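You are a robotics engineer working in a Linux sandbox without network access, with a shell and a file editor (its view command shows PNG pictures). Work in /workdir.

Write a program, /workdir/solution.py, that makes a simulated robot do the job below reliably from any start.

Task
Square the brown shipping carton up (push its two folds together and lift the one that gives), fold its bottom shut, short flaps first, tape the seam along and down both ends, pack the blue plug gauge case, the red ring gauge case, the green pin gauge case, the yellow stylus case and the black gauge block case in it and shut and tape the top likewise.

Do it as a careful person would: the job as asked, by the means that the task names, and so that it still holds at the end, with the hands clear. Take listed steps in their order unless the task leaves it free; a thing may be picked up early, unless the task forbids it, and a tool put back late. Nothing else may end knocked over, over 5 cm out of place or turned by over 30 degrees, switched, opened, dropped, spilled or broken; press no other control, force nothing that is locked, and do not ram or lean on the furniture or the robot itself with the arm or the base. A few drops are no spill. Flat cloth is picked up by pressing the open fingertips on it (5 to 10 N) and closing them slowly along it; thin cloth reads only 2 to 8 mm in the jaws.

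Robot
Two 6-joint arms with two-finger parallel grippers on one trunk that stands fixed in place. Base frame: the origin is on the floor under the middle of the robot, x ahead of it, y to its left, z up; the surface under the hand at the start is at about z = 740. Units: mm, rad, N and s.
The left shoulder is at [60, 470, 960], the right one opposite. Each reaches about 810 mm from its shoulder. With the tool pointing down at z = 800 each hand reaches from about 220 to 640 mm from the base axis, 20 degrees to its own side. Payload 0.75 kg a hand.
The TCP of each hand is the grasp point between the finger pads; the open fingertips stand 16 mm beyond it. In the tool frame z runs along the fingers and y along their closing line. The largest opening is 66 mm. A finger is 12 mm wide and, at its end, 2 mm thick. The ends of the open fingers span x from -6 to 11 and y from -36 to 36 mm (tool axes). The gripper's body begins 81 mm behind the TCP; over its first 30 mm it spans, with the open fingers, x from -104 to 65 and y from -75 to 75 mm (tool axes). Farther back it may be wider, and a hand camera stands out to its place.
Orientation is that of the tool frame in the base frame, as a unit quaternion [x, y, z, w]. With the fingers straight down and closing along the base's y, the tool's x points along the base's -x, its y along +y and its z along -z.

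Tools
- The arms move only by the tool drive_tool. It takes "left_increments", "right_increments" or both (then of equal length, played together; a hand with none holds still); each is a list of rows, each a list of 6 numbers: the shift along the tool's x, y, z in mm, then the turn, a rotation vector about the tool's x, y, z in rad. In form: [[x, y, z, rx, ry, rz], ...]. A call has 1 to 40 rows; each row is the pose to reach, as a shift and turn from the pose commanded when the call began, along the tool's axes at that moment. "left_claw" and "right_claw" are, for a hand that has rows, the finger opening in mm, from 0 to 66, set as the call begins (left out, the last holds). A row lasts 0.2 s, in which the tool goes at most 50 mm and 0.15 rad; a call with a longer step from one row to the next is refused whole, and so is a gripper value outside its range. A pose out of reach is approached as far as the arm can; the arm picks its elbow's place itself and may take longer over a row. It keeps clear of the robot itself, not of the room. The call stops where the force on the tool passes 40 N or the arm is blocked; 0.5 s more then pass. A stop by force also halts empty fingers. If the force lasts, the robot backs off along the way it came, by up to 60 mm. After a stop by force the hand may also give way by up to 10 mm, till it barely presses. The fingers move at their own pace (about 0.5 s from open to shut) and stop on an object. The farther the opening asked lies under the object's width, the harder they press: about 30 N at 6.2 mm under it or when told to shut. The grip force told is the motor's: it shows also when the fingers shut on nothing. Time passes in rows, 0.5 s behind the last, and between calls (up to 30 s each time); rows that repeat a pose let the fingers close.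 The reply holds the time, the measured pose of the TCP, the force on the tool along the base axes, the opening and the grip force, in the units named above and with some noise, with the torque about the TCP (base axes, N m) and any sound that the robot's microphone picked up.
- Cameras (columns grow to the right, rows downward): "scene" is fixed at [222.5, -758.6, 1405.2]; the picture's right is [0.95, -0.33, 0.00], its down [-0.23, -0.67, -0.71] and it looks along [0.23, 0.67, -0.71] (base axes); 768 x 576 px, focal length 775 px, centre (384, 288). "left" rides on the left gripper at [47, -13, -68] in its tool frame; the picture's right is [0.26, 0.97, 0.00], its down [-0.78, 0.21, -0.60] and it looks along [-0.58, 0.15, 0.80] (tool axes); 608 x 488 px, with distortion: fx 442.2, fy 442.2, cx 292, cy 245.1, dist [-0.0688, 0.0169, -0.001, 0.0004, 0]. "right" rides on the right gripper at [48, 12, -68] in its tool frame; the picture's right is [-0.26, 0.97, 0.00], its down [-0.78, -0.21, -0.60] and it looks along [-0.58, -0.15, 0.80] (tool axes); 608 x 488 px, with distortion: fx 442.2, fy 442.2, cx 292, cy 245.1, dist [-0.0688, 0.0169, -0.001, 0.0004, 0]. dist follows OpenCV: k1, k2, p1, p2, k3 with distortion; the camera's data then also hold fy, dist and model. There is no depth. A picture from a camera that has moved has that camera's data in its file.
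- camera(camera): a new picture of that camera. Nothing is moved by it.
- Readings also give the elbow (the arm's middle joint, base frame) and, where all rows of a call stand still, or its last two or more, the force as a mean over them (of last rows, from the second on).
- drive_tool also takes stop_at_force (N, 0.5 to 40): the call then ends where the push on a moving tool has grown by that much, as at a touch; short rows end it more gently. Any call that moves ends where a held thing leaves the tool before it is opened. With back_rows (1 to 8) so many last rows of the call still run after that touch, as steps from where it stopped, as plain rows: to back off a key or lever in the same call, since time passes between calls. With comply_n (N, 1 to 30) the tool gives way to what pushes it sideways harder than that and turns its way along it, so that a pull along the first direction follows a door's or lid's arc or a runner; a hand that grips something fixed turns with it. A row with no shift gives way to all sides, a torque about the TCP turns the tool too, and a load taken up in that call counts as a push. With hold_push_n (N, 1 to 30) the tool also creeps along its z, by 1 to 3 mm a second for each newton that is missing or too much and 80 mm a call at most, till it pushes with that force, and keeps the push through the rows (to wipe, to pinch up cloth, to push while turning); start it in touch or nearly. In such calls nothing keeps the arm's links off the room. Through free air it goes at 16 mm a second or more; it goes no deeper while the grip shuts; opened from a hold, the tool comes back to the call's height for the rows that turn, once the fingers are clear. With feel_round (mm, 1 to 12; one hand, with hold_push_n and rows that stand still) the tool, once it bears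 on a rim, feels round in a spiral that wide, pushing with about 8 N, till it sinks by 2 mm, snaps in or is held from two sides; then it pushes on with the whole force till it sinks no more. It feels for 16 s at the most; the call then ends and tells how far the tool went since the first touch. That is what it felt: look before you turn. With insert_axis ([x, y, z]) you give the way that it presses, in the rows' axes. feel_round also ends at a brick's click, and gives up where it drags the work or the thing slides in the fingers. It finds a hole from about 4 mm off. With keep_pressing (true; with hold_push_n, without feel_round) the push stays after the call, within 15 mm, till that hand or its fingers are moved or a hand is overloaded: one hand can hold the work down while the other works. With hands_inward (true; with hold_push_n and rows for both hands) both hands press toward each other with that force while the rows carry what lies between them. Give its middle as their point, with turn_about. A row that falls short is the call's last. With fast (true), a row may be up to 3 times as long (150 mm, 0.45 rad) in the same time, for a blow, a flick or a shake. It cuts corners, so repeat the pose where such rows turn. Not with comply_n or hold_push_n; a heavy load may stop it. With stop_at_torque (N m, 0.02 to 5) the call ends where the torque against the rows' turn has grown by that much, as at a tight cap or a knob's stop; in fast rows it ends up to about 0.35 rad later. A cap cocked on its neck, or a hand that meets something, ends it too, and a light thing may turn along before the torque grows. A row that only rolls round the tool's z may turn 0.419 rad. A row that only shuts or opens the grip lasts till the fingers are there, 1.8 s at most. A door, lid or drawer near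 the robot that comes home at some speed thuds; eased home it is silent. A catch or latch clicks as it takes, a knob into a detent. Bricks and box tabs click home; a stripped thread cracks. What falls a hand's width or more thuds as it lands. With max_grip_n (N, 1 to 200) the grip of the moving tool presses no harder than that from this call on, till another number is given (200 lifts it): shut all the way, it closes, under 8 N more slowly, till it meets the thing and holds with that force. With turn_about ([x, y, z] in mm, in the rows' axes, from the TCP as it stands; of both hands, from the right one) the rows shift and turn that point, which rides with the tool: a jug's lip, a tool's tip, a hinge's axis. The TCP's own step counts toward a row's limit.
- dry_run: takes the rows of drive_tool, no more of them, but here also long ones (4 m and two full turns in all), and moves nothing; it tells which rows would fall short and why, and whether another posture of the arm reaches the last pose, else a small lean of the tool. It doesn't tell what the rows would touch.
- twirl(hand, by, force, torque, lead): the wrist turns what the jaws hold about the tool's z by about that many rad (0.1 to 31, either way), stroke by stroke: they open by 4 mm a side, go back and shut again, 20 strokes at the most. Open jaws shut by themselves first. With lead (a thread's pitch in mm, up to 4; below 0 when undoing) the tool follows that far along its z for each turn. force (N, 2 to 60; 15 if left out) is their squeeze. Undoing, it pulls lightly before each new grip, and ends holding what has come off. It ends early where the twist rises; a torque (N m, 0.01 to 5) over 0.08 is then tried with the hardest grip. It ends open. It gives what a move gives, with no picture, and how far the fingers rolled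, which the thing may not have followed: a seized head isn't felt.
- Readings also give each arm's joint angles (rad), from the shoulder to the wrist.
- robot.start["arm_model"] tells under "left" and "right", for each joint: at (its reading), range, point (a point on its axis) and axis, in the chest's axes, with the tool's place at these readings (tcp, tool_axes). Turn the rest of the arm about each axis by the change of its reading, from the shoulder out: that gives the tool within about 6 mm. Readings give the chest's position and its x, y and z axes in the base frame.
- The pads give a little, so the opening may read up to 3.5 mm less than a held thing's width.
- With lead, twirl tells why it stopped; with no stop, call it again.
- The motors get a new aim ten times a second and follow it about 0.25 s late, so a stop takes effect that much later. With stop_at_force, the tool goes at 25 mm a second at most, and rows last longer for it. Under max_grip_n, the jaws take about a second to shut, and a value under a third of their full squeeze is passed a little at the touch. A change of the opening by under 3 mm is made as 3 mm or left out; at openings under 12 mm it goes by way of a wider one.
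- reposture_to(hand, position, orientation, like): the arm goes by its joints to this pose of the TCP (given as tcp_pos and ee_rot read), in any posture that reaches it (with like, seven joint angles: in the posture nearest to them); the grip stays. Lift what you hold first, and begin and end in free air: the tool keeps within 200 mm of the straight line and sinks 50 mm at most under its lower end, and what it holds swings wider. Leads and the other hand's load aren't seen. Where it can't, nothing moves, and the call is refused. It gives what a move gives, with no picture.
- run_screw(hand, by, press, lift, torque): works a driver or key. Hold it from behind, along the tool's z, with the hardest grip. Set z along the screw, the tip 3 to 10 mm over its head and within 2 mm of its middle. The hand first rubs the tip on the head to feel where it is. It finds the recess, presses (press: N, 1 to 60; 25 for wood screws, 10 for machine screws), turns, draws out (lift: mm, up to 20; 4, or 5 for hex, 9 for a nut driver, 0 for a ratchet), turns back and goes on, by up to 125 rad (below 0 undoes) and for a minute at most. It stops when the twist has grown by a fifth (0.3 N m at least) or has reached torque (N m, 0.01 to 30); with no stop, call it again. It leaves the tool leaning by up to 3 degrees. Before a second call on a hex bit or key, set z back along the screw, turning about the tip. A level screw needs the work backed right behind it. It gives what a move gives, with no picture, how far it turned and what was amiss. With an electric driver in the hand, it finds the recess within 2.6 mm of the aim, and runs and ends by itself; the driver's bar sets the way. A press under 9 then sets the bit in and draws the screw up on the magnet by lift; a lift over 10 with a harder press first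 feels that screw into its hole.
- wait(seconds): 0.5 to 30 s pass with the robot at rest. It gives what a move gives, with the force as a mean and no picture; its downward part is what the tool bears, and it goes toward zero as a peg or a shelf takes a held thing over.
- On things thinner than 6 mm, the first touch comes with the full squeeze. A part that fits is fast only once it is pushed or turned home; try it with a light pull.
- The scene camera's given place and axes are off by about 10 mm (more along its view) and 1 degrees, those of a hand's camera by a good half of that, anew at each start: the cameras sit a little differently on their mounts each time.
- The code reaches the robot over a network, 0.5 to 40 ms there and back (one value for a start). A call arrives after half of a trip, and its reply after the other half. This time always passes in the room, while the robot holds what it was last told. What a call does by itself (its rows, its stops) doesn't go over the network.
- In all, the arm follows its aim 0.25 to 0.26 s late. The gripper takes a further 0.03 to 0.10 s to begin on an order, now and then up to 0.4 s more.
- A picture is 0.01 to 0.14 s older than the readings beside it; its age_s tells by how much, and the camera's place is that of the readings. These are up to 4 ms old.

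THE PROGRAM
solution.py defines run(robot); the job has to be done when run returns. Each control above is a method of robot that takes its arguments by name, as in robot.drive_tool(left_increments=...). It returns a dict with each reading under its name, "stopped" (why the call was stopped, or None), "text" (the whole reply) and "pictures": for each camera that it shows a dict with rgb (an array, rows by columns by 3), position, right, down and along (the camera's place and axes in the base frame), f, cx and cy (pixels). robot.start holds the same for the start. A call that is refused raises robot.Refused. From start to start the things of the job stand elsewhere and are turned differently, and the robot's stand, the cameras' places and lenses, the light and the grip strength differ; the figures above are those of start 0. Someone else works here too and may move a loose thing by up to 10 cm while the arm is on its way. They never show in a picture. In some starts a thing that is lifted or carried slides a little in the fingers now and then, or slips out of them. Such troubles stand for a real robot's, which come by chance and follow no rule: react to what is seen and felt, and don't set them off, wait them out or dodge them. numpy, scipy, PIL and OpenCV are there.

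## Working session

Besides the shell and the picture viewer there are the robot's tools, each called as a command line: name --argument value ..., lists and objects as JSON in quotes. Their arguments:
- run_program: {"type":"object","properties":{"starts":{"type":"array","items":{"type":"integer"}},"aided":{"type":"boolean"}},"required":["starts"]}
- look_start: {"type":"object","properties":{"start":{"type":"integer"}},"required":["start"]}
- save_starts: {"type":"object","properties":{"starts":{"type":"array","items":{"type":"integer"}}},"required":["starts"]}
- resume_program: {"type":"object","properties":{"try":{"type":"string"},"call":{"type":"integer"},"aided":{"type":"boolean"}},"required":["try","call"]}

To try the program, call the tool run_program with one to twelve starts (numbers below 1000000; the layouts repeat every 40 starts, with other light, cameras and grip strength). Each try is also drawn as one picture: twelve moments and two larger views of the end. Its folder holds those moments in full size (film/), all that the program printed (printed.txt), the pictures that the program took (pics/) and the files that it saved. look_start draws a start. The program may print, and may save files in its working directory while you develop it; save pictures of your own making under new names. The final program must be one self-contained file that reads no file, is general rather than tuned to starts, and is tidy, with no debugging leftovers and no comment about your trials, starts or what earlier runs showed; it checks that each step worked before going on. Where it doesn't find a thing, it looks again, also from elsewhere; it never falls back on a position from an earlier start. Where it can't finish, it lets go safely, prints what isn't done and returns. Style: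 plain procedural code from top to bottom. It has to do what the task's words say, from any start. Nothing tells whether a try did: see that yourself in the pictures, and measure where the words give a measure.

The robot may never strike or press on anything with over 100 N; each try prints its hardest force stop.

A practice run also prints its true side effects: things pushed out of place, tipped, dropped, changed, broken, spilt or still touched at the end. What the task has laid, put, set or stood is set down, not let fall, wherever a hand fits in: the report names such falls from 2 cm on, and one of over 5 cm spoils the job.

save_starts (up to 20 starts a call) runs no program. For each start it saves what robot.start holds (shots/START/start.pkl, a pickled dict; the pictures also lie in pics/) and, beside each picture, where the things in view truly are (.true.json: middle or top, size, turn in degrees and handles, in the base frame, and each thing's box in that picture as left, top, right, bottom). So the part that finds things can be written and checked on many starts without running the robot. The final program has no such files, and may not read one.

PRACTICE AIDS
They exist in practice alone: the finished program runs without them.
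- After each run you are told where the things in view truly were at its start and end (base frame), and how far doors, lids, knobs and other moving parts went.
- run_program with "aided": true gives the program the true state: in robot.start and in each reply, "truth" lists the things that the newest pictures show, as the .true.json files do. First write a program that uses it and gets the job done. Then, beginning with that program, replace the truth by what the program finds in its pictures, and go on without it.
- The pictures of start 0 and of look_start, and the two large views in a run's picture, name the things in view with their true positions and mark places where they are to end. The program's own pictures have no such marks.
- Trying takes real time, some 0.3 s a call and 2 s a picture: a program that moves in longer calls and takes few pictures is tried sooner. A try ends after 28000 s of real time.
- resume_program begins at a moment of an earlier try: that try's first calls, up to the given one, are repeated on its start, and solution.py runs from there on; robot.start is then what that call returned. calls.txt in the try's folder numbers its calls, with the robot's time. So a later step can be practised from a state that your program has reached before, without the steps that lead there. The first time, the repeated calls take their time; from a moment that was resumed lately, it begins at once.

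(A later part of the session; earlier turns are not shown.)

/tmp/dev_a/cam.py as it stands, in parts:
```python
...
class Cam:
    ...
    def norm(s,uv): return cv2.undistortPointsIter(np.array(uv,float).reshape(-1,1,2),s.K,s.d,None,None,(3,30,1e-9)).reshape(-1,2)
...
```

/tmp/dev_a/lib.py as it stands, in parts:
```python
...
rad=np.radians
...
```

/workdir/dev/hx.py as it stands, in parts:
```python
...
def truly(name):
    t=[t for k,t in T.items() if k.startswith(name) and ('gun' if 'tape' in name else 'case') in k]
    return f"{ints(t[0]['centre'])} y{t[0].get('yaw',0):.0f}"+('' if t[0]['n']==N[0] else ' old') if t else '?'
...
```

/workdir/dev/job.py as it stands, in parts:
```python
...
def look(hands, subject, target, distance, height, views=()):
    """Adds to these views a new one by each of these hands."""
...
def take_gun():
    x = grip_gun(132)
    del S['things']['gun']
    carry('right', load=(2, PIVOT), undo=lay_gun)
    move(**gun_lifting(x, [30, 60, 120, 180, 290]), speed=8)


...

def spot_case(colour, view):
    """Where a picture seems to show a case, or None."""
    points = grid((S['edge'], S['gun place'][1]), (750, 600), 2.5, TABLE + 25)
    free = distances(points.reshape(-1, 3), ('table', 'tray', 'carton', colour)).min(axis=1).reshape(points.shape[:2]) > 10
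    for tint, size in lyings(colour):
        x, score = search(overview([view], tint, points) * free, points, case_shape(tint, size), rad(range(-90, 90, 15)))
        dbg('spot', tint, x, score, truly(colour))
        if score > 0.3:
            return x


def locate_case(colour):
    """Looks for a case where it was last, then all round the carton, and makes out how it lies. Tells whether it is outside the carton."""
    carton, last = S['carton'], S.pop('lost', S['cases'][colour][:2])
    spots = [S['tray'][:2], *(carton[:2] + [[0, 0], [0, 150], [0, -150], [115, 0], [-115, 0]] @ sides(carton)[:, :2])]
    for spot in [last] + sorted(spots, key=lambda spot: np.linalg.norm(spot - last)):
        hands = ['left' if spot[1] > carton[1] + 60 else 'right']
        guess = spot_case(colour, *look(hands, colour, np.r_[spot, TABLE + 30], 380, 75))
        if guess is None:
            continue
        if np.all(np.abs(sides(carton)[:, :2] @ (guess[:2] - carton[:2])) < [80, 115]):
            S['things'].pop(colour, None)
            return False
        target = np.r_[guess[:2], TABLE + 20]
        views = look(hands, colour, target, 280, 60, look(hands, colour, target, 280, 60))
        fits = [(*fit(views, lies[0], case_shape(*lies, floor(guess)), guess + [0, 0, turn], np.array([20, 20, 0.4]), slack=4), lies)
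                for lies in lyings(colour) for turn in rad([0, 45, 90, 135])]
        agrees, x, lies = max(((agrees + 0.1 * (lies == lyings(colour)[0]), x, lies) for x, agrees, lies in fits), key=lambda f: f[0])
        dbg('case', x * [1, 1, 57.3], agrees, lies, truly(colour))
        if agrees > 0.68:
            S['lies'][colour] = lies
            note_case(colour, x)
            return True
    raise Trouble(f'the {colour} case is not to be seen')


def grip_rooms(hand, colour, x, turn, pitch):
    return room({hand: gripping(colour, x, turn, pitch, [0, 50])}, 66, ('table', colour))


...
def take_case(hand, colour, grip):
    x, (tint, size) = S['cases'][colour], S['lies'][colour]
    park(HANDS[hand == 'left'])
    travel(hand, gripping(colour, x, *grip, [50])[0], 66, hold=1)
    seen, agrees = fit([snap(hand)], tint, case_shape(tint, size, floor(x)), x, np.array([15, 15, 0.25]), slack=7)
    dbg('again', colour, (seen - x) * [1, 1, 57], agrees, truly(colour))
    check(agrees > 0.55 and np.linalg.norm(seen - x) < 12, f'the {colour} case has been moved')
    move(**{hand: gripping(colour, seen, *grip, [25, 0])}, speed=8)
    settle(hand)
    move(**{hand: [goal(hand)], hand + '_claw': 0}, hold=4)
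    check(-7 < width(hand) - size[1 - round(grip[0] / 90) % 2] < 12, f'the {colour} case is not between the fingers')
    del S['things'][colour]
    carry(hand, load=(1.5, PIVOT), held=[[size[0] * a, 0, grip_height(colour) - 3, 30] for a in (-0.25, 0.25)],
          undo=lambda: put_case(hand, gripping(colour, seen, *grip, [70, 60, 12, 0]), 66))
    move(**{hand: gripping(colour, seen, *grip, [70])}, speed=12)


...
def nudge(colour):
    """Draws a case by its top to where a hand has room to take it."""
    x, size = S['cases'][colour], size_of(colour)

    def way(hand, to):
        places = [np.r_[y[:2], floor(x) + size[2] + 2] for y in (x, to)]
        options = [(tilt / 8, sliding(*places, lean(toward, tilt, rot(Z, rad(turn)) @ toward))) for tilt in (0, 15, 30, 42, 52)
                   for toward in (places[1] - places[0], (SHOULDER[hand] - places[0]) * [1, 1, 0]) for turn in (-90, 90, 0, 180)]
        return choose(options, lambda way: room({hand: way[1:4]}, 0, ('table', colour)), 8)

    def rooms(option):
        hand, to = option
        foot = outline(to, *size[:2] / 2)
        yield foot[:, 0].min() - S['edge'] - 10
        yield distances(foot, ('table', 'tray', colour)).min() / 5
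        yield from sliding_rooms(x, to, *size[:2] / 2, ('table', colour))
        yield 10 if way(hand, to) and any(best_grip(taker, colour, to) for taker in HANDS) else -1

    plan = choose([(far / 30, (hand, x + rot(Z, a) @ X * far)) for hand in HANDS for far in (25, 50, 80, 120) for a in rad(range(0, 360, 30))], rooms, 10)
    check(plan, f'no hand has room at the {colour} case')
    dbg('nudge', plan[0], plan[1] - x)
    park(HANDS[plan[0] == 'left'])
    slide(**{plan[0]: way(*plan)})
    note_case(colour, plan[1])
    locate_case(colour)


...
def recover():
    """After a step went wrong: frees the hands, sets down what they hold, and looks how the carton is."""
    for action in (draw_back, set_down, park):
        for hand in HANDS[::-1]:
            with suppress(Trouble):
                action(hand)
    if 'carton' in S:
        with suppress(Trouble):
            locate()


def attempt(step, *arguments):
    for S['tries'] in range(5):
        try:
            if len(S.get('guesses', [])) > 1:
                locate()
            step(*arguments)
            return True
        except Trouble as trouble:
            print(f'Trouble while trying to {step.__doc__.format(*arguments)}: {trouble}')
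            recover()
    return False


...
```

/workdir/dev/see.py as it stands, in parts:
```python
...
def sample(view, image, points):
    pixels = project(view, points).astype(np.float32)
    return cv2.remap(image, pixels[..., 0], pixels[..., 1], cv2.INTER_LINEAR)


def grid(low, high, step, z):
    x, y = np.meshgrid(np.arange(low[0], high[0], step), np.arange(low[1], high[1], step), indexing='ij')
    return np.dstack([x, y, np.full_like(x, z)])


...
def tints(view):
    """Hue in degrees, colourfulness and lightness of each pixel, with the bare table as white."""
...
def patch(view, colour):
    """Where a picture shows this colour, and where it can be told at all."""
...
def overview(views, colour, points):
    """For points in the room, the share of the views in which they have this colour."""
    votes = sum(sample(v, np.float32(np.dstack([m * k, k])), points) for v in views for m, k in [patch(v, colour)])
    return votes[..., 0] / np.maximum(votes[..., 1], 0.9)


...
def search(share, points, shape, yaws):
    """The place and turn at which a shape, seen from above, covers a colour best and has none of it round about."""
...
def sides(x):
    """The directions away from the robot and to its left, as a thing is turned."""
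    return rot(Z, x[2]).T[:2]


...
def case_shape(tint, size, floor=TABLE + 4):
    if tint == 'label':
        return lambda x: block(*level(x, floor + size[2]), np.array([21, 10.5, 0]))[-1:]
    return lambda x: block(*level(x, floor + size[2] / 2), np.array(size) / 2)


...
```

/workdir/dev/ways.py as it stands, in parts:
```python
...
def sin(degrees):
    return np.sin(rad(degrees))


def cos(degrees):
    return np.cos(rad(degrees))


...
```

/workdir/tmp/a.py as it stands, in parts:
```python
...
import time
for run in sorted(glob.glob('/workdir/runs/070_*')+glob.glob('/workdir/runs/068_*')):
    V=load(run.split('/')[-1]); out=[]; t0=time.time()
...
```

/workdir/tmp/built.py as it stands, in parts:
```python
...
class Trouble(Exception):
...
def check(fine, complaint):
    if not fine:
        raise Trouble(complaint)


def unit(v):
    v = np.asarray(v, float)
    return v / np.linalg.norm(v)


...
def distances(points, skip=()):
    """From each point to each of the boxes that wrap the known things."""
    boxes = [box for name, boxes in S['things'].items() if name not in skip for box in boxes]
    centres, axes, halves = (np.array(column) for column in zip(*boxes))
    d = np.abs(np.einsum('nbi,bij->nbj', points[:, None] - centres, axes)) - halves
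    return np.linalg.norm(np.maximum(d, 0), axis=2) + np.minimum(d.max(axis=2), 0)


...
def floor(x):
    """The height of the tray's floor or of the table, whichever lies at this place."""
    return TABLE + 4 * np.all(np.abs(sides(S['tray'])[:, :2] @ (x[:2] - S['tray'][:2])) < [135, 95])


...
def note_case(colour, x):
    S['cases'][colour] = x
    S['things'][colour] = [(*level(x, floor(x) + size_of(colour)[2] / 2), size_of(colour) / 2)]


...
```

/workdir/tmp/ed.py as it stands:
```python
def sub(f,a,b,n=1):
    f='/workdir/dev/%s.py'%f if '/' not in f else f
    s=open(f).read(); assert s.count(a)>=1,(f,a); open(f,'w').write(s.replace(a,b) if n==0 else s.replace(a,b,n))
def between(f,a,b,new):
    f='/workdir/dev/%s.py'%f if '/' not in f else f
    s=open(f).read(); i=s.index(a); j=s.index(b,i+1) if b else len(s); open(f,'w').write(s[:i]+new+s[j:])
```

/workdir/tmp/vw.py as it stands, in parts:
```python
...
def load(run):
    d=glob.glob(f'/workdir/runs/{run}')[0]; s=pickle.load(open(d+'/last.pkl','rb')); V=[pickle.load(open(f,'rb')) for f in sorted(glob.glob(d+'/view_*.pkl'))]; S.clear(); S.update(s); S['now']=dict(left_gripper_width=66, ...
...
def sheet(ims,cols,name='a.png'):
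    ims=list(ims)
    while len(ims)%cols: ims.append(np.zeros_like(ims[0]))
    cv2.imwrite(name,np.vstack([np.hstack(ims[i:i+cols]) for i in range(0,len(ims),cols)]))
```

```bash
cd /workdir; ls runs | sed 's/_.*//' | uniq -c | tail -32 | tr '\n' ' '; echo; grep -l -i -E "left the|slipped|lost|no longer" runs/*/trace.txt | head -30; grep -h -B3 -A6 -i -E "left the|no longer" runs/070_start57/trace.txt runs/070_start61/trace.txt | cut -c1-260 | head -50
```

```text
      1 039       1 040       1 041       1 042       1 043       1 044       1 045       1 046       1 047       1 048       1 049       1 050       1 051       1 052       1 053       1 054       1 055       6 056       1 057       6 058       3 059       1 060       1 061       4 062       1 063       1 064       1 065       1 066       8 067       8 068       1 069       8 070 
runs/068_start118/trace.txt
runs/070_start57/trace.txt
runs/070_start61/trace.txt
   . 167 locate flaps [391 -156] [-4 86 90 90 90 90] q0.80 | BBF=90 FBF=90 LBF=93 LW=88 RBF=97 M[394 -156 871] y-6 t0,90
   . 167 seam 0.17754333 -0.5 -1.15
#169 approach<strip l[339 -81 929] e[1 0 6] F[0 1 23] w0   | BBF=90 FBF=90 LBF=93 LW=88 RBF=97 M[394 -156 871] y-6 t0,90 roller[386 -452 915] sw31 rock2 rel[295 20 -8]
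#170 strip<tape_up r[330 -373 963] e[-66 -397 75] F[1 0 0] w0 stopped in row 28 (right hand): the held thing left the tool; the comm thud | BBF=90 FBF=90 LBF=93 LW=88 RBF=97 M[395 -156 871] y-5 t0,90 gun unseen
  !!  Trouble('stopped in row 28 (right hand): the held thing left the tool; the commanded pose is now the measured one') ['tape_up:426', 'strip:401', 'move:223', 'play:194']
#173 draw_back<recover r[351 -434 1201] e[0 0 0] F[0 0 0] w12   | BBF=90 FBF=90 LBF=93 LW=88 RBF=97 M[395 -156 871] y-5 t0,90 
#174 draw_back<recover r[337 -466 1316] e[1 -1 -1] F[-3 2 -7] w12   | BBF=90 FBF=90 LBF=93 LW=88 RBF=97 M[395 -156 871] y-5 t0,90 
#176 draw_back<recover l[340 -81 932] e[1 0 2] F[0 0 0] w12   | BBF=90 FBF=90 LBF=93 LW=88 RBF=97 M[393 -156 871] y-5 t0,90 
#177 draw_back<recover l[309 -50 1105] e[-3 -2 -1] F[0 0 -2] w12   | BBF=90 FBF=90 LBF=93 LW=88 RBF=97 M[393 -156 871] y-5 t0,90 
   . 183 locate flaps [388 -155] [-5 85 90 90 91 90] q0.79 | BBF=90 FBF=90 LBF=93 LW=88 RBF=97 M[393 -156 871] y-5 t-0,90
   . 183 seam 0.20079894 1.5 0.29
--
#175 listen<strip r[379 -141 925] e[11 172 11] F[3 5 8] w23  rip, rip, rip | BBF=90 FBF=90 LBF=96 LW=89 RBF=96 M[386 -174 871] y-3 t0,90 roller[383 -115 934] sw27 rock-5 rel[-59 -6 11]
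#176 listen<strip r[371 -283 915] e[3 30 0] F[1 1 5] w23  rip, rip, rip, rip, rip, rip | BBF=90 FBF=90 LBF=96 LW=89 RBF=96 M[386 -174 871] y-3 t0,90 roller[376 -259 933] sw27 rock-6 rel[86 -5 10]
#177 listen<strip r[369 -314 914] e[2 -1 0] F[-3 4 -1] w23  rip | BBF=90 FBF=90 LBF=96 LW=89 RBF=96 M[386 -174 871] y-3 t0,90 roller[377 -291 933] sw26 rock-6 rel[117 -3 9]
#178 listen<strip r[368 -330 906] e[-2 -43 5] F[0 1 0] w0 stopped in row 8 (right hand): the held thing left the tool; the comma snap, thud | BBF=90 FBF=90 LBF=96 LW=89 RBF=96 M[386 -174 871] y-3 t0,90 gun unseen
  !!  Trouble('stopped in row 8 (right hand): the held thing left the tool; the commanded pose is now the measured one') ['tape_up:426', 'strip:402', 'listen:390', 'move:223', 'play:194']
#181 draw_back<recover r[359 -507 1081] e[0 1 1] F[-1 1 0] w12   | BBF=90 FBF=90 LBF=96 LW=89 RBF=96 M[386 -174 871] y-3 t0,90 
#182 draw_back<recover r[334 -544 1256] e[0 -1 -1] F[-2 4 -5] w12   | BBF=90 FBF=90 LBF=95 LW=89 RBF=96 M[386 -173 871] y-3 t0,90 
#184 draw_back<recover l[331 -102 933] e[1 0 3] F[0 -2 1] w12   | BBF=90 FBF=90 LBF=95 LW=89 RBF=96 M[385 -173 871] y-3 t0,90 
#185 draw_back<recover l[300 -69 1105] e[-1 0 -2] F[0 -1 -4] w12   | BBF=90 FBF=90 LBF=95 LW=89 RBF=96 M[385 -173 871] y-3 t0,90 
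   . 191 locate flaps [383 -175] [-3 86 90 90 90 90] q0.89 | BBF=90 FBF=90 LBF=95 LW=89 RBF=96 M[385 -173 871] y-3 t0,90
   . 191 seam 0.013628207 10.0 4.01
```

```bash
cd /workdir; cat tmp/vw.py; cat tmp/mock.py; cat tmp/ed.py
```

```text
import sys,pickle,glob; sys.path.insert(0,'/workdir/dev')
from job import *
np.set_printoptions(precision=2,suppress=True,linewidth=200)
def load(run):
    d=glob.glob(f'/workdir/runs/{run}')[0]; s=pickle.load(open(d+'/last.pkl','rb')); V=[pickle.load(open(f,'rb')) for f in sorted(glob.glob(d+'/view_*.pkl'))]; S.clear(); S.update(s); S['now']=dict(left_gripper_width=66,right_gripper_width=66); return V
def overlay(v,colour,faces,scale=1):
    im=v['rgb'].copy(); m,k=patch(v,colour); im[k==0]=im[k==0]//2+np.uint8([0,0,70])
    im[cv2.morphologyEx(m,cv2.MORPH_GRADIENT,np.ones((2,2)))>0]=(0,255,0)
    for f in np.int32(np.round(project(v,rims(faces)))): cv2.polylines(im,[f],True,(255,0,255),1)
    return im[...,::-1]
def sheet(ims,cols,name='a.png'):
    ims=list(ims)
    while len(ims)%cols: ims.append(np.zeros_like(ims[0]))
    cv2.imwrite(name,np.vstack([np.hstack(ims[i:i+cols]) for i in range(0,len(ims),cols)]))
"""kinematic dry run of the whole job over the saved layouts"""
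from world import *
import mo,job,see,inspect,time,traceback
from job import *
LOG=[]
def stack(): return [f.function for f in inspect.stack(0)]
class Mock:
    start={}
    class Refused(Exception): pass
    def __init__(s): s.t=0
    def rep(s):
        o={}
        for h in HANDS:
            p,R=goal(h); o[h+'_tcp_pos']=p; o[h+'_ee_rot']=Rotation.from_matrix(R).as_quat(); o[h+'_joint angles']=[0]*7
        return dict(o,stopped=None,heard='snap' if any(f.function=='listen' and f.frame.f_locals['speed']==15 for f in inspect.stack(0)) else 'rip '*9,time_s=s.t)
    def drive_tool(s,**k):
        o=s.rep(); s.t+=0.5+0.2*max(len(k.get(h+'_increments',[])) for h in HANDS)
        for h in HANDS:
            if h+'_claw' in k:
                w=k[h+'_claw']
                if w==0:
                    fs=stack()
                    if 'travel' not in fs: w=22 if 'grip_gun' in fs else 45 if 'take_case' in fs else 3
                    if w==45 and 'take_case' in fs: L=[f.frame.f_locals for f in inspect.stack(0) if f.function=='take_case'][0]; w=L['size'][1-round(L['grip'][0]/90)%2]
                o[h+'_gripper_width']=w
        return o
    def wait(s,seconds): s.t+=seconds; return s.rep()
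    def reposture_to(s,**k): return s.rep()
def run(s,seed=0,verbose=False,noise=1):
    x=world(s,seed); rb=S['robot']=Mock(); rng=np.random.default_rng(seed+s); LOG.clear()
    S.update({'gun home':S['gun place'].copy(),'dbg':(0,0),'guesses':[],'gun seen':True}); note_carton(x)
    for h,sg in zip(HANDS,(1,-1)):
        S[h].update(q=np.array(SURVEY[h][-1]),slip=np.zeros(6),trim=np.zeros(6),push=np.zeros(3),offset=rng.normal(size=6)*0.012*noise,
           lens=(np.array([47.4,-12.5*sg,-67.7]),np.array([[.256*sg,-.776,-.577],[.967,.205*sg,.153*sg],[0,-.597,.803]])))
        S[h]['sent']=command(h,S[h]['q'],np.zeros(3))
    mo.joints=lambda h:S[h]['q']
    S['now'].update(rb.rep())
    def snap(h): p,R=pose(h); return dict(eye=p+R@S[h]['lens'][0],axes=R@S[h]['lens'][1],hand=h)
    job.snap=snap
    job.overview=lambda *a:np.ones(2)
    def fit(views,colour,shape,guess,spread,*a,**k):
        if shape is held_shape: return np.array([26+rng.uniform(-4,5)*noise,253,0,0,0]),1.
        if shape is carton_shape:
            fs=stack(); d=0 if 'lay_out' in fs else noise*np.r_[rng.normal(size=2)*3,rng.normal()*0.03,np.zeros(5)]
            return guess+d,1.-0.3*(not np.allclose(guess,S['guesses'][0][1]))
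        return guess,1.
    job.fit=fit; job.on_seam=lambda v,x:x; job.tape_tint=lambda v,x,o:1.
    job.find=lambda views,colour,shape,*a: S['gun place'] if shape is gun_shape else S['cases'][colour]
    f=lambda v: '['+' '.join('%d'%round(a) for a in v)+']' if isinstance(v,(np.ndarray,tuple)) else '%.0f'%v if isinstance(v,float) else str(v)
    job.dbg=lambda *a: LOG.append(' '.join(map(f,a))) if a and a[0] in('plan','aside','nudge','held') else None
    job.dbg_carton=lambda *a:None; job.truly=lambda *a:''; job.true_gun=lambda:''; job.ints=f
    t0=time.time(); res='ok'
    for i,(step,*a) in enumerate(job.STEPS[1:],1):
        t1=rb.t
        try: step(*a)
        except Trouble as e:
            res=f'FAIL {i} {step.__name__}{a} {e} '+str([f'{f.name}:{f.lineno}' for f in traceback.extract_tb(e.__traceback__)[1:] if f.filename.endswith('job.py') and f.name!='check']); break
        if verbose: print(i,step.__name__,round(rb.t-t1),round(time.time()-t0))
    return f'{s} {res} T{rb.t:.0f} cpu{time.time()-t0:.0f}'
if __name__=='__main__':
    for s in sys.argv[1:]:
        print(run(int(s),verbose=len(sys.argv)==2),'|','; '.join(LOG),flush=True)
def sub(f,a,b,n=1):
    f='/workdir/dev/%s.py'%f if '/' not in f else f
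    s=open(f).read(); assert s.count(a)>=1,(f,a); open(f,'w').write(s.replace(a,b) if n==0 else s.replace(a,b,n))
def between(f,a,b,new):
    f='/workdir/dev/%s.py'%f if '/' not in f else f
    s=open(f).read(); i=s.index(a); j=s.index(b,i+1) if b else len(s); open(f,'w').write(s[:i]+new+s[j:])
```

```bash
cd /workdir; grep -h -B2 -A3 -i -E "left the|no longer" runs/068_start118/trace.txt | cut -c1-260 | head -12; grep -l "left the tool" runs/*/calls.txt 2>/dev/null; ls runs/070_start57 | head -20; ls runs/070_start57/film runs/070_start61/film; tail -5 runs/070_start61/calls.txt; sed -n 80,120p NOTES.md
```

```text
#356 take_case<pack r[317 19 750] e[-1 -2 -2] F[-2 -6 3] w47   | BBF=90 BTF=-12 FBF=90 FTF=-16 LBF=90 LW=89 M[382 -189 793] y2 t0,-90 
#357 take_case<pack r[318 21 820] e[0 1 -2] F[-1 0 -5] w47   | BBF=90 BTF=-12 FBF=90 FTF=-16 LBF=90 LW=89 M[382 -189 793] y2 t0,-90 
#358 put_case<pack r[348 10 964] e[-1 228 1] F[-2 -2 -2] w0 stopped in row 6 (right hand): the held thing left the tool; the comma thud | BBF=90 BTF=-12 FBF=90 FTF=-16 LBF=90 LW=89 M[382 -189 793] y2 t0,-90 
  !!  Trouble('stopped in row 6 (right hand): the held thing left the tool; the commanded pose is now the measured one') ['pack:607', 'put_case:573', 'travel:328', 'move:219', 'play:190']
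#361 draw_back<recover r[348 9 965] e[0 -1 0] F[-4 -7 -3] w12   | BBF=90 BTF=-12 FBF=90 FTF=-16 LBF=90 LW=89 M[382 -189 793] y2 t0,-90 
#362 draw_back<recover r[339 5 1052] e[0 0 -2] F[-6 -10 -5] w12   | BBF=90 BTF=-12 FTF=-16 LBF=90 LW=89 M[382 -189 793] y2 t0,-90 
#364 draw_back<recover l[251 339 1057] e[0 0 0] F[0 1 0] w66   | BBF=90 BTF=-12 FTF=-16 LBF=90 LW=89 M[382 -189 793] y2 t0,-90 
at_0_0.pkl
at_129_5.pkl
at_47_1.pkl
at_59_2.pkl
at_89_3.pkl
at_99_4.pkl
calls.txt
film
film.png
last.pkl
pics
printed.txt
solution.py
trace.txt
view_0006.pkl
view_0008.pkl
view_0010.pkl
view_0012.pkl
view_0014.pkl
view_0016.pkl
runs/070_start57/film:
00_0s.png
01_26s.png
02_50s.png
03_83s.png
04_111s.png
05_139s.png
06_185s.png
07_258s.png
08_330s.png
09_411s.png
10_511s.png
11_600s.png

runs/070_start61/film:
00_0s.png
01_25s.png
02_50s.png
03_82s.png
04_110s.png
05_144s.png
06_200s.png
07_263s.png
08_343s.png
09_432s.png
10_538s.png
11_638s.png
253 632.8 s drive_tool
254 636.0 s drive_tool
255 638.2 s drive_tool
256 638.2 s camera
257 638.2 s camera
```

```bash
cd /workdir/tmp; cat > v7.py <<'E'
from vw import *
ims=[]
for r,lo in(('070_start57',183),('070_start61',191)):
    V=load(r); V=[v for v in V if v['n']>lo and v['where'].startswith('look<locate_gun') or v['n']>lo and 'gun' in v['where']]
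    print(r,[(v['n'],v['where']) for v in V][:6])
    for t in V[0]['truth']:
        if 'gun' in t['name']: print(t)
    ims+=[v['rgb'][...,::-1] for v in V[:3]]
sheet(ims,3)
E
python3 v7.py; python3 - <<'E'
import cv2,numpy as np
a=[cv2.imread(f'/workdir/runs/070_start{s}/film/11_{t}s.png') for s,t in((57,600),(61,638))]
print(a[0].shape); cv2.imwrite('/workdir/tmp/b.png',np.hstack(a))
E
```

```text
070_start57 [(185, 'look<locate_gun'), (187, 'look<locate_gun'), (189, 'look<locate_gun'), (203, 'look<locate_gun'), (205, 'look<locate_gun'), (207, 'look<locate_gun')]
{'name': 'red tape gun', 'centre': [239.0, -278.0, 812.0], 'size': [307.0, 125.0, 58.0], 'yaw': -26.0, 'tilt': 90, 'foot_top_z': [716.0, 907.0], 'handles': [[161.0, -239.0, 850.0]]}
070_start61 [(193, 'look<locate_gun'), (195, 'look<locate_gun'), (211, 'look<locate_gun'), (227, 'look<locate_gun'), (243, 'look<locate_gun')]
{'name': 'red tape gun', 'centre': [224.0, -326.0, 769.0], 'size': [307.0, 125.0, 58.0], 'yaw': -84.0, 'tilt': 0, 'foot_top_z': [740.0, 798.0], 'handles': [[197.0, -235.0, 769.0]]}
(400, 640, 3)
```

View /workdir/tmp/a.png

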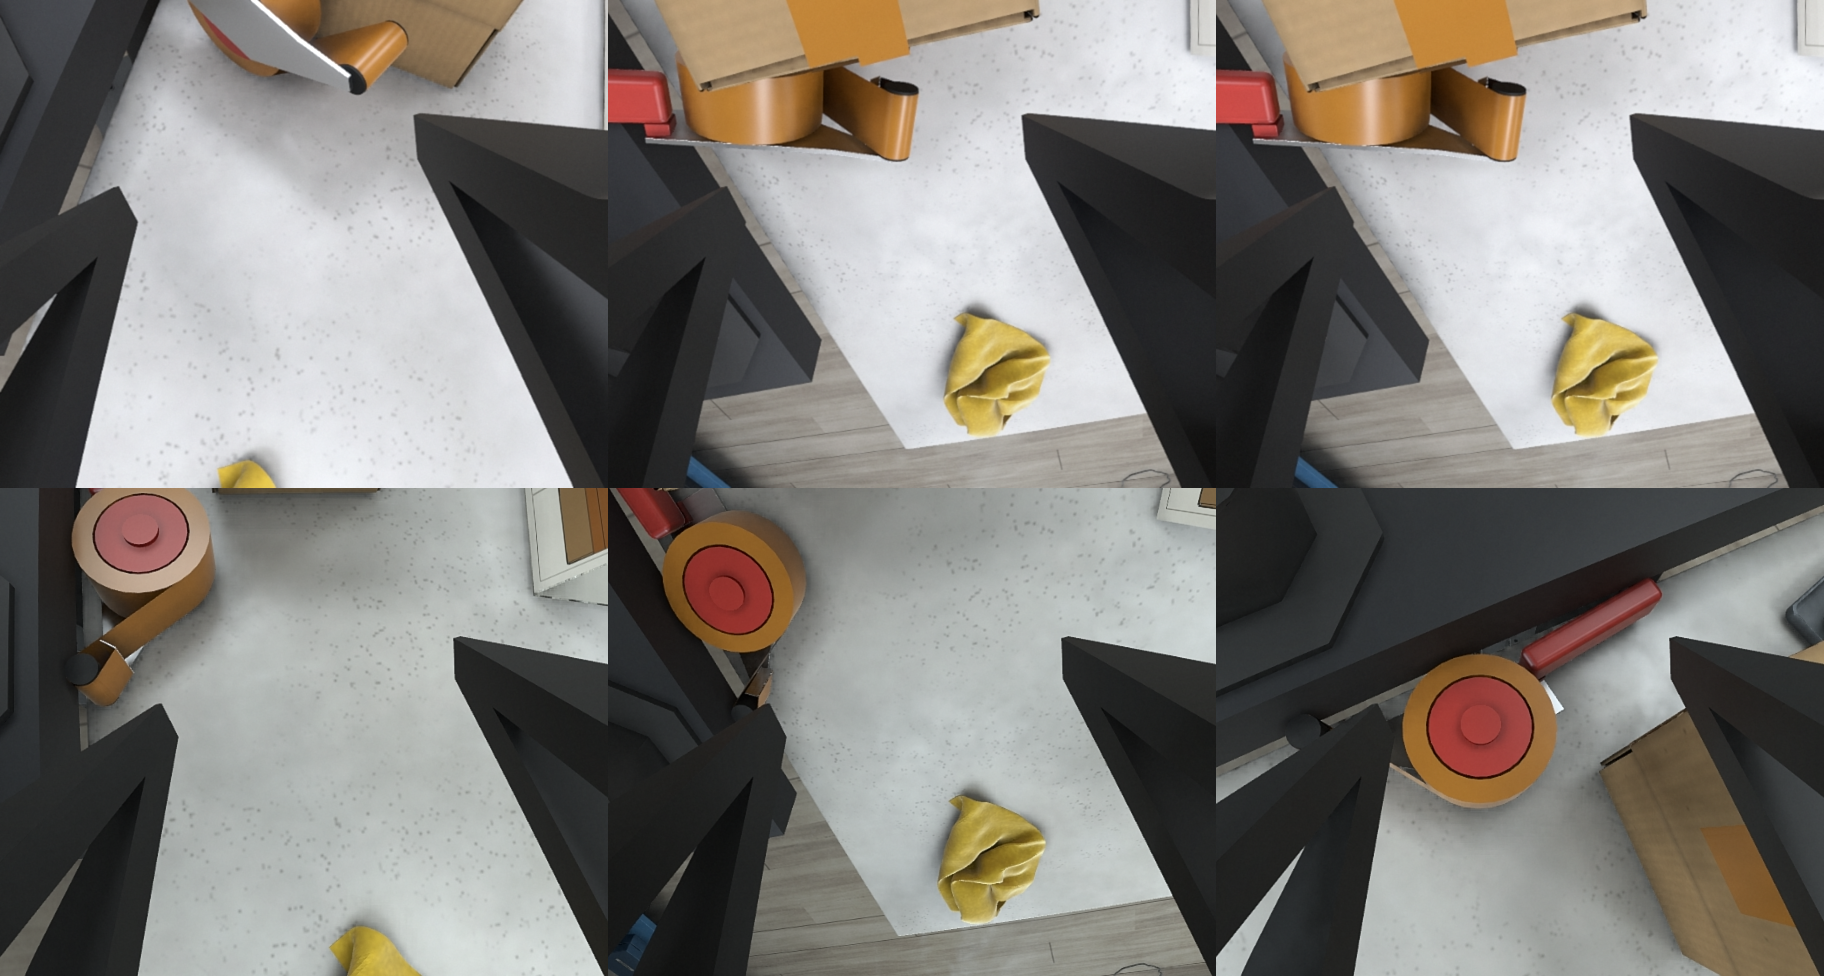

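View /workdir/tmp/b.png

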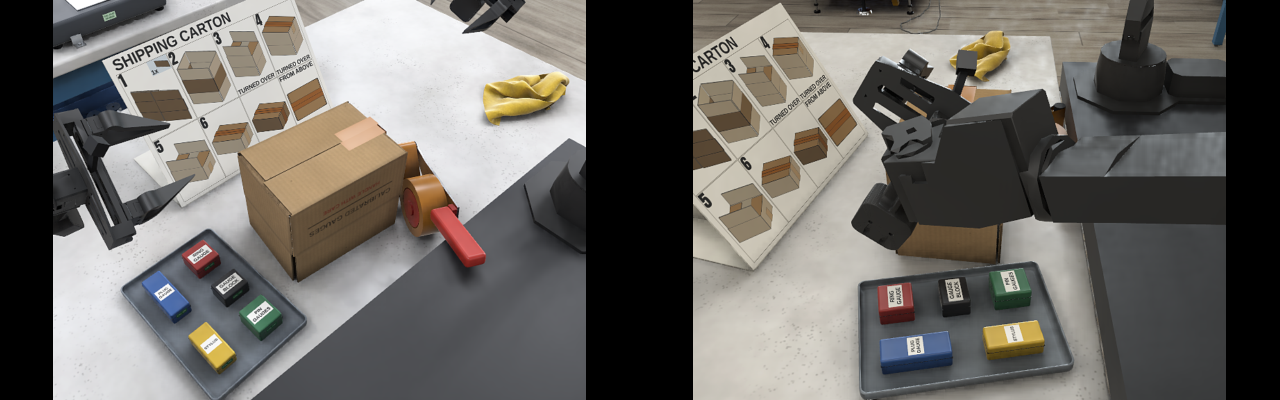

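```bash
cd /workdir/tmp; cat > e5.py <<'E'
from ed import *
between('job','def spot_case(colour, view):','def grip_rooms(','''def spot_case(colour, tint, view):
    """Where a picture seems to show a case, or None; and whether that is inside the carton."""
    points, carton = grid((S['edge'], S['gun place'][1]), (750, 600), 2.5, TABLE + 25), S['carton']
    free = distances(points.reshape(-1, 3), ('table', 'tray', 'carton', colour)).min(axis=1).reshape(points.shape[:2]) > 10
    for size in (size for other, size in lyings(colour) if other == tint):
        x, score = search(overview([view], tint, points) * free, points, case_shape(tint, size), rad(range(-90, 90, 15)))
        inside = np.all(np.abs(sides(carton)[:, :2] @ (x[:2] - carton[:2])) < [80, 115])
        dbg('spot', tint, x, score, inside, truly(colour))
        if score > 0.3 + 0.25 * inside * (tint == 'black'):
            return x, inside
    return None, False


def locate_case(colour):
    """Looks for a case where it was last, then all round the carton, and makes out how it lies. Tells whether it is outside the carton."""
    carton, last = S['carton'], S.pop('lost', S['cases'][colour][:2])
    spots = [S['tray'][:2], *(carton[:2] + [[0, 0], [0, 150], [0, -150], [115, 0], [-115, 0]] @ sides(carton)[:, :2])]
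    spots, wide = [last] + sorted(spots, key=lambda spot: np.linalg.norm(spot - last)), {}
    for tint in dict(lyings(colour)):
        for i, spot in enumerate(spots):
            hands = ['left' if spot[1] > carton[1] + 60 else 'right']
            wide[i] = wide.get(i) or look(hands, colour, np.r_[spot, TABLE + 30], 380, 75)
            guess, inside = spot_case(colour, tint, *wide[i])
            if inside:
                S['things'].pop(colour, None)
                return False
            if guess is not None and measure_case(hands, colour, guess):
                return True
    raise Trouble(f'the {colour} case is not to be seen')


''')
sub('job','def locate_case(colour):','''def measure_case(hands, colour, guess):
    """Looks from nearby whether a case is at about this place, and notes how it lies."""
    target = np.r_[guess[:2], TABLE + 20]
    views = look(hands, colour, target, 280, 60, look(hands, colour, target, 280, 60))
    fits = [(*fit(views, lies[0], case_shape(*lies, floor(guess)), guess + [0, 0, turn], np.array([20, 20, 0.4]), slack=4), lies)
            for lies in lyings(colour) for turn in rad([0, 45, 90, 135])]
    agrees, x, lies = max(((agrees + 0.1 * (lies == lyings(colour)[0]), x, lies) for x, agrees, lies in fits), key=lambda f: f[0])
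    dbg('case', x * [1, 1, 57.3], agrees, lies, truly(colour))
    if agrees > 0.68:
        S['lies'][colour] = lies
        note_case(colour, x)
    return agrees > 0.68


def locate_case(colour):''')
sub('job',"""    note_case(colour, plan[1])
    locate_case(colour)""","""    note_case(colour, plan[1])
    check(locate_case(colour), f'the {colour} case is not where it was drawn to')""")
sub('job',"    del S['things'][colour]\n","    S['things'].pop(colour, None)\n")
sub('job',"    del S['things']['gun']\n","    S['things'].pop('gun', None)\n")
sub('job',"""            with suppress(Trouble):
                action(hand)
    if 'carton' in S:
        with suppress(Trouble):""","""            with suppress(Exception):
                action(hand)
    if 'carton' in S:
        with suppress(Exception):""")
sub('job',"except Trouble as trouble:","except Exception as trouble:")
E
python3 e5.py; cat world.py | head -40; grep -E "edge|locate|!!" ../runs/070_start307/trace.txt | head -8 | cut -c1-200
cat > v8.py <<'E'
from vw import *
for r in sorted(glob.glob('/workdir/runs/070_*'))+sorted(glob.glob('/workdir/runs/068_*')):
    V=load(r.split('/')[-1]); out=[]
    for v in V:
        if 'locate_gun' in v['where']:
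            t=[t for t in v['truth'] if 'gun' in t['name']]
            if not t or t[0]['tilt']>3: continue
            t=t[0]; A=rot(Z,rad(t['yaw'])); o=np.array(t['centre'])+A@[35,9,0]
            a=np.linspace(0,6.28,30); face=o+np.c_[45*np.cos(a),45*np.sin(a),24+0*a]
            d=unit((v['eye']-o)*[1,1,0]); side=o+np.array([53*rot(Z,b)@d for b in np.linspace(-1,1,30)])
            T=np.float32(np.dstack(tints(v)))
            out.append(np.r_[np.median(sample(v,T,face[None])[0],axis=0),np.median(sample(v,T,side[None])[0],axis=0)])
    v=[v for v in V if v['where'].startswith('look<locate') and v['rests']=='flaps'][:2]
    c=[np.percentile(np.dstack(tints(w))[patch(w,'brown')[0]>0],[10,50,90],axis=0).T.ravel() for w in v]
    if out: print(r[-12:],'face',np.min(out,0)[:3],np.max(out,0)[:3],'side',np.min(out,0)[3:],np.max(out,0)[3:],'carton',np.mean(c,0)[:6] if c else '')
E
python3 v8.py
```

```text
import sys,pickle; sys.path.insert(0,'/workdir/dev')
from ways import *
from lib import carton_truth
np.set_printoptions(precision=2,suppress=True,linewidth=200)
K=pickle.load(open('/workdir/tmp/layouts.pkl','rb'))
class Rb: start={}
def world(s,seed=0):
    begin(Rb); S['gun']=(26,253,0); T=K[s]; rng=np.random.default_rng(s+100*seed)
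    S['now'].update(left_gripper_width=66,right_gripper_width=66)
    C,R,th=carton_truth(list(T.values())); u=-R[:,0]; w=R[:,1]
    x=np.r_[(C-80*u)[:2],np.arctan2(w[1],w[0]),rad(2),np.zeros(4)]
    S['edge']=C[0]-200; note_room(C[0]+165,C[1]-500); S["flaps"]=np.zeros((2,4)); S['rests on']='side'; S['cases']={}; S['lies']={c:lyings(c)[0] for c in CASES}
    for c in CASES:
        t=[t for k,t in T.items() if k.startswith(c) and 'case' in k][0]
        S['cases'][c]=np.r_[t['centre'][:2],rad(t['yaw']+(90 if c!='black' else 0))]
    if 'grey outgoing tray' in T: t=T['grey outgoing tray']; tr=np.r_[t['centre'][:2],rad(t['yaw']+90)]
    else:
        b=S['cases']['black']; A=rot(Z,b[2]+np.pi/2); tr=np.r_[b[:2]+A[:2,1]*40,b[2]+np.pi/2]
    S['tray']=tr; note_tray(tr); [note_case(c,S['cases'][c]) for c in CASES]
    if 'red tape gun' in T:
        t=T['red tape gun']; g=np.r_[(t['centre']+rot(Z,rad(t['yaw']))@[35,9,0])[:2],rad(t['yaw'])]; note_gun(g)
    else:
        while 1:
            a=rad(rng.uniform(-15,15)); g=np.r_[(C+[25,-355,0]+np.r_[rng.uniform(-40,40),rng.uniform(-25,25),0]+rot(Z,a)@[35,9,0])[:2],a]; note_gun(g)
            if distances(outline(x,131,197),[k for k in S['things'] if k!='gun']).min()>4: break
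    S['gun place']=g
    return x
   . 47 edge 197.25 flat [285 -84 0] [83 86]
   . 63 locate side [287 -83] [-23 1 6 0 0 0] q0.90 | M[282 -82 746] y-23 t-0,-0
  !!  Trouble('there is no room to square the carton') ['square:243', 'lay_out:226', 'check:29']
   . 75 locate side [287 -83] [-23 1 6 -2 0 0] q0.92 | M[282 -82 746] y-23 t-0,-0
   . 79 locate side [287 -83] [-23 1 5 -2 -1 0] q0.91 | M[282 -82 746] y-23 t-0,-0
  !!  Trouble('there is no room to square the carton') ['square:243', 'lay_out:226', 'check:29']
   . 91 locate side [287 -83] [-23 1 4 -2 -1 0] q0.91 | M[282 -82 746] y-23 t-0,-0
   . 95 locate side [287 -83] [-23 1 4 -2 -1 0] q0.84 | M[282 -82 746] y-23 t-0,-0
070_start118 face [55.15  0.49  0.78] [63.28  0.8   0.83] side [43.75  0.31  0.53] [46.71  0.36  0.58] carton [53.97 56.99 59.2   0.28  0.33  0.37]
070_start247 face [55.18  0.52  0.82] [64.13  0.86  0.88] side [37.54  0.23  0.47] [62.3  0.7  0.8] carton [53.49 56.68 58.96  0.3   0.35  0.38]
070_start307 face [57.    0.66  0.77] [60.3   0.72  0.78] side [40.55  0.28  0.44] [42.45  0.33  0.6 ] carton 
070_start400 face [47.25  0.69  0.74] [60.92  0.82  0.85] side [34.07  0.02  0.3 ] [63.96  0.79  0.85] carton [53.99 57.22 59.58  0.28  0.34  0.37]
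/070_start54 face [54.99  0.49  0.84] [62.62  0.8   0.85] side [40.67  0.33  0.51] [57.52  0.58  0.83] carton [52.74 55.78 57.57  0.29  0.34  0.36]
/070_start57 face [60.16  0.69  0.82] [64.11  0.8   0.86] side [43.87  0.3   0.49] [48.5   0.41  0.67] carton [53.44 57.03 59.64  0.27  0.33  0.35]
/070_start60 face [59.94  0.71  0.81] [62.91  0.83  0.85] side [42.38  0.31  0.46] [52.01  0.37  0.67] carton [54.82 57.43 59.26  0.28  0.34  0.36]
/070_start61 face [37.83  0.2   0.78] [61.78  0.82  0.84] side [47.93  0.25  0.59] [59.67  0.69  0.86] carton [54.56 57.17 58.69  0.28  0.33  0.35]
068_start118 face [56.05  0.53  0.77] [63.25  0.81  0.83] side [41.8   0.32  0.47] [47.49  0.36  0.6 ] carton [54.05 57.07 59.36  0.28  0.33  0.37]
068_start202 face [50.41  0.4   0.81] [61.65  0.78  0.92] side [39.68  0.26  0.49] [59.86  0.69  0.86] carton [53.72 56.5  58.75  0.27  0.33  0.36]
068_start247 face [61.88  0.75  0.83] [64.07  0.86  0.83] side [39.83  0.07  0.48] [41.92  0.32  0.56] carton [53.5  56.62 58.94  0.3   0.35  0.38]
068_start307 face [56.04  0.67  0.77] [60.25  0.71  0.77] side [41.28  0.29  0.45] [42.51  0.31  0.62] carton 
068_start333 face [25.32  0.51  0.78] [45.4   0.82  0.86] side [13.01  0.04  0.49] [63.72  0.83  0.83] carton [54.79 57.05 58.88  0.27  0.33  0.35]
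068_start385 face [56.98  0.59  0.87] [62.06  0.78  0.88] side [33.3   0.08  0.25] [40.99  0.31  0.62] carton [53.15 56.01 58.17  0.28  0.33  0.36]
068_start400 face [54.34  0.7   0.76] [61.26  0.83  0.86] side [31.6   0.06  0.28] [63.33  0.78  0.84] carton [54.06 56.97 59.22  0.29  0.35  0.38]
068_start483 face [60.74  0.69  0.85] [64.03  0.83  0.88] side [38.79  0.33  0.52] [59.93  0.6   0.85] carton [52.95 55.81 57.46  0.27  0.33  0.36]
```

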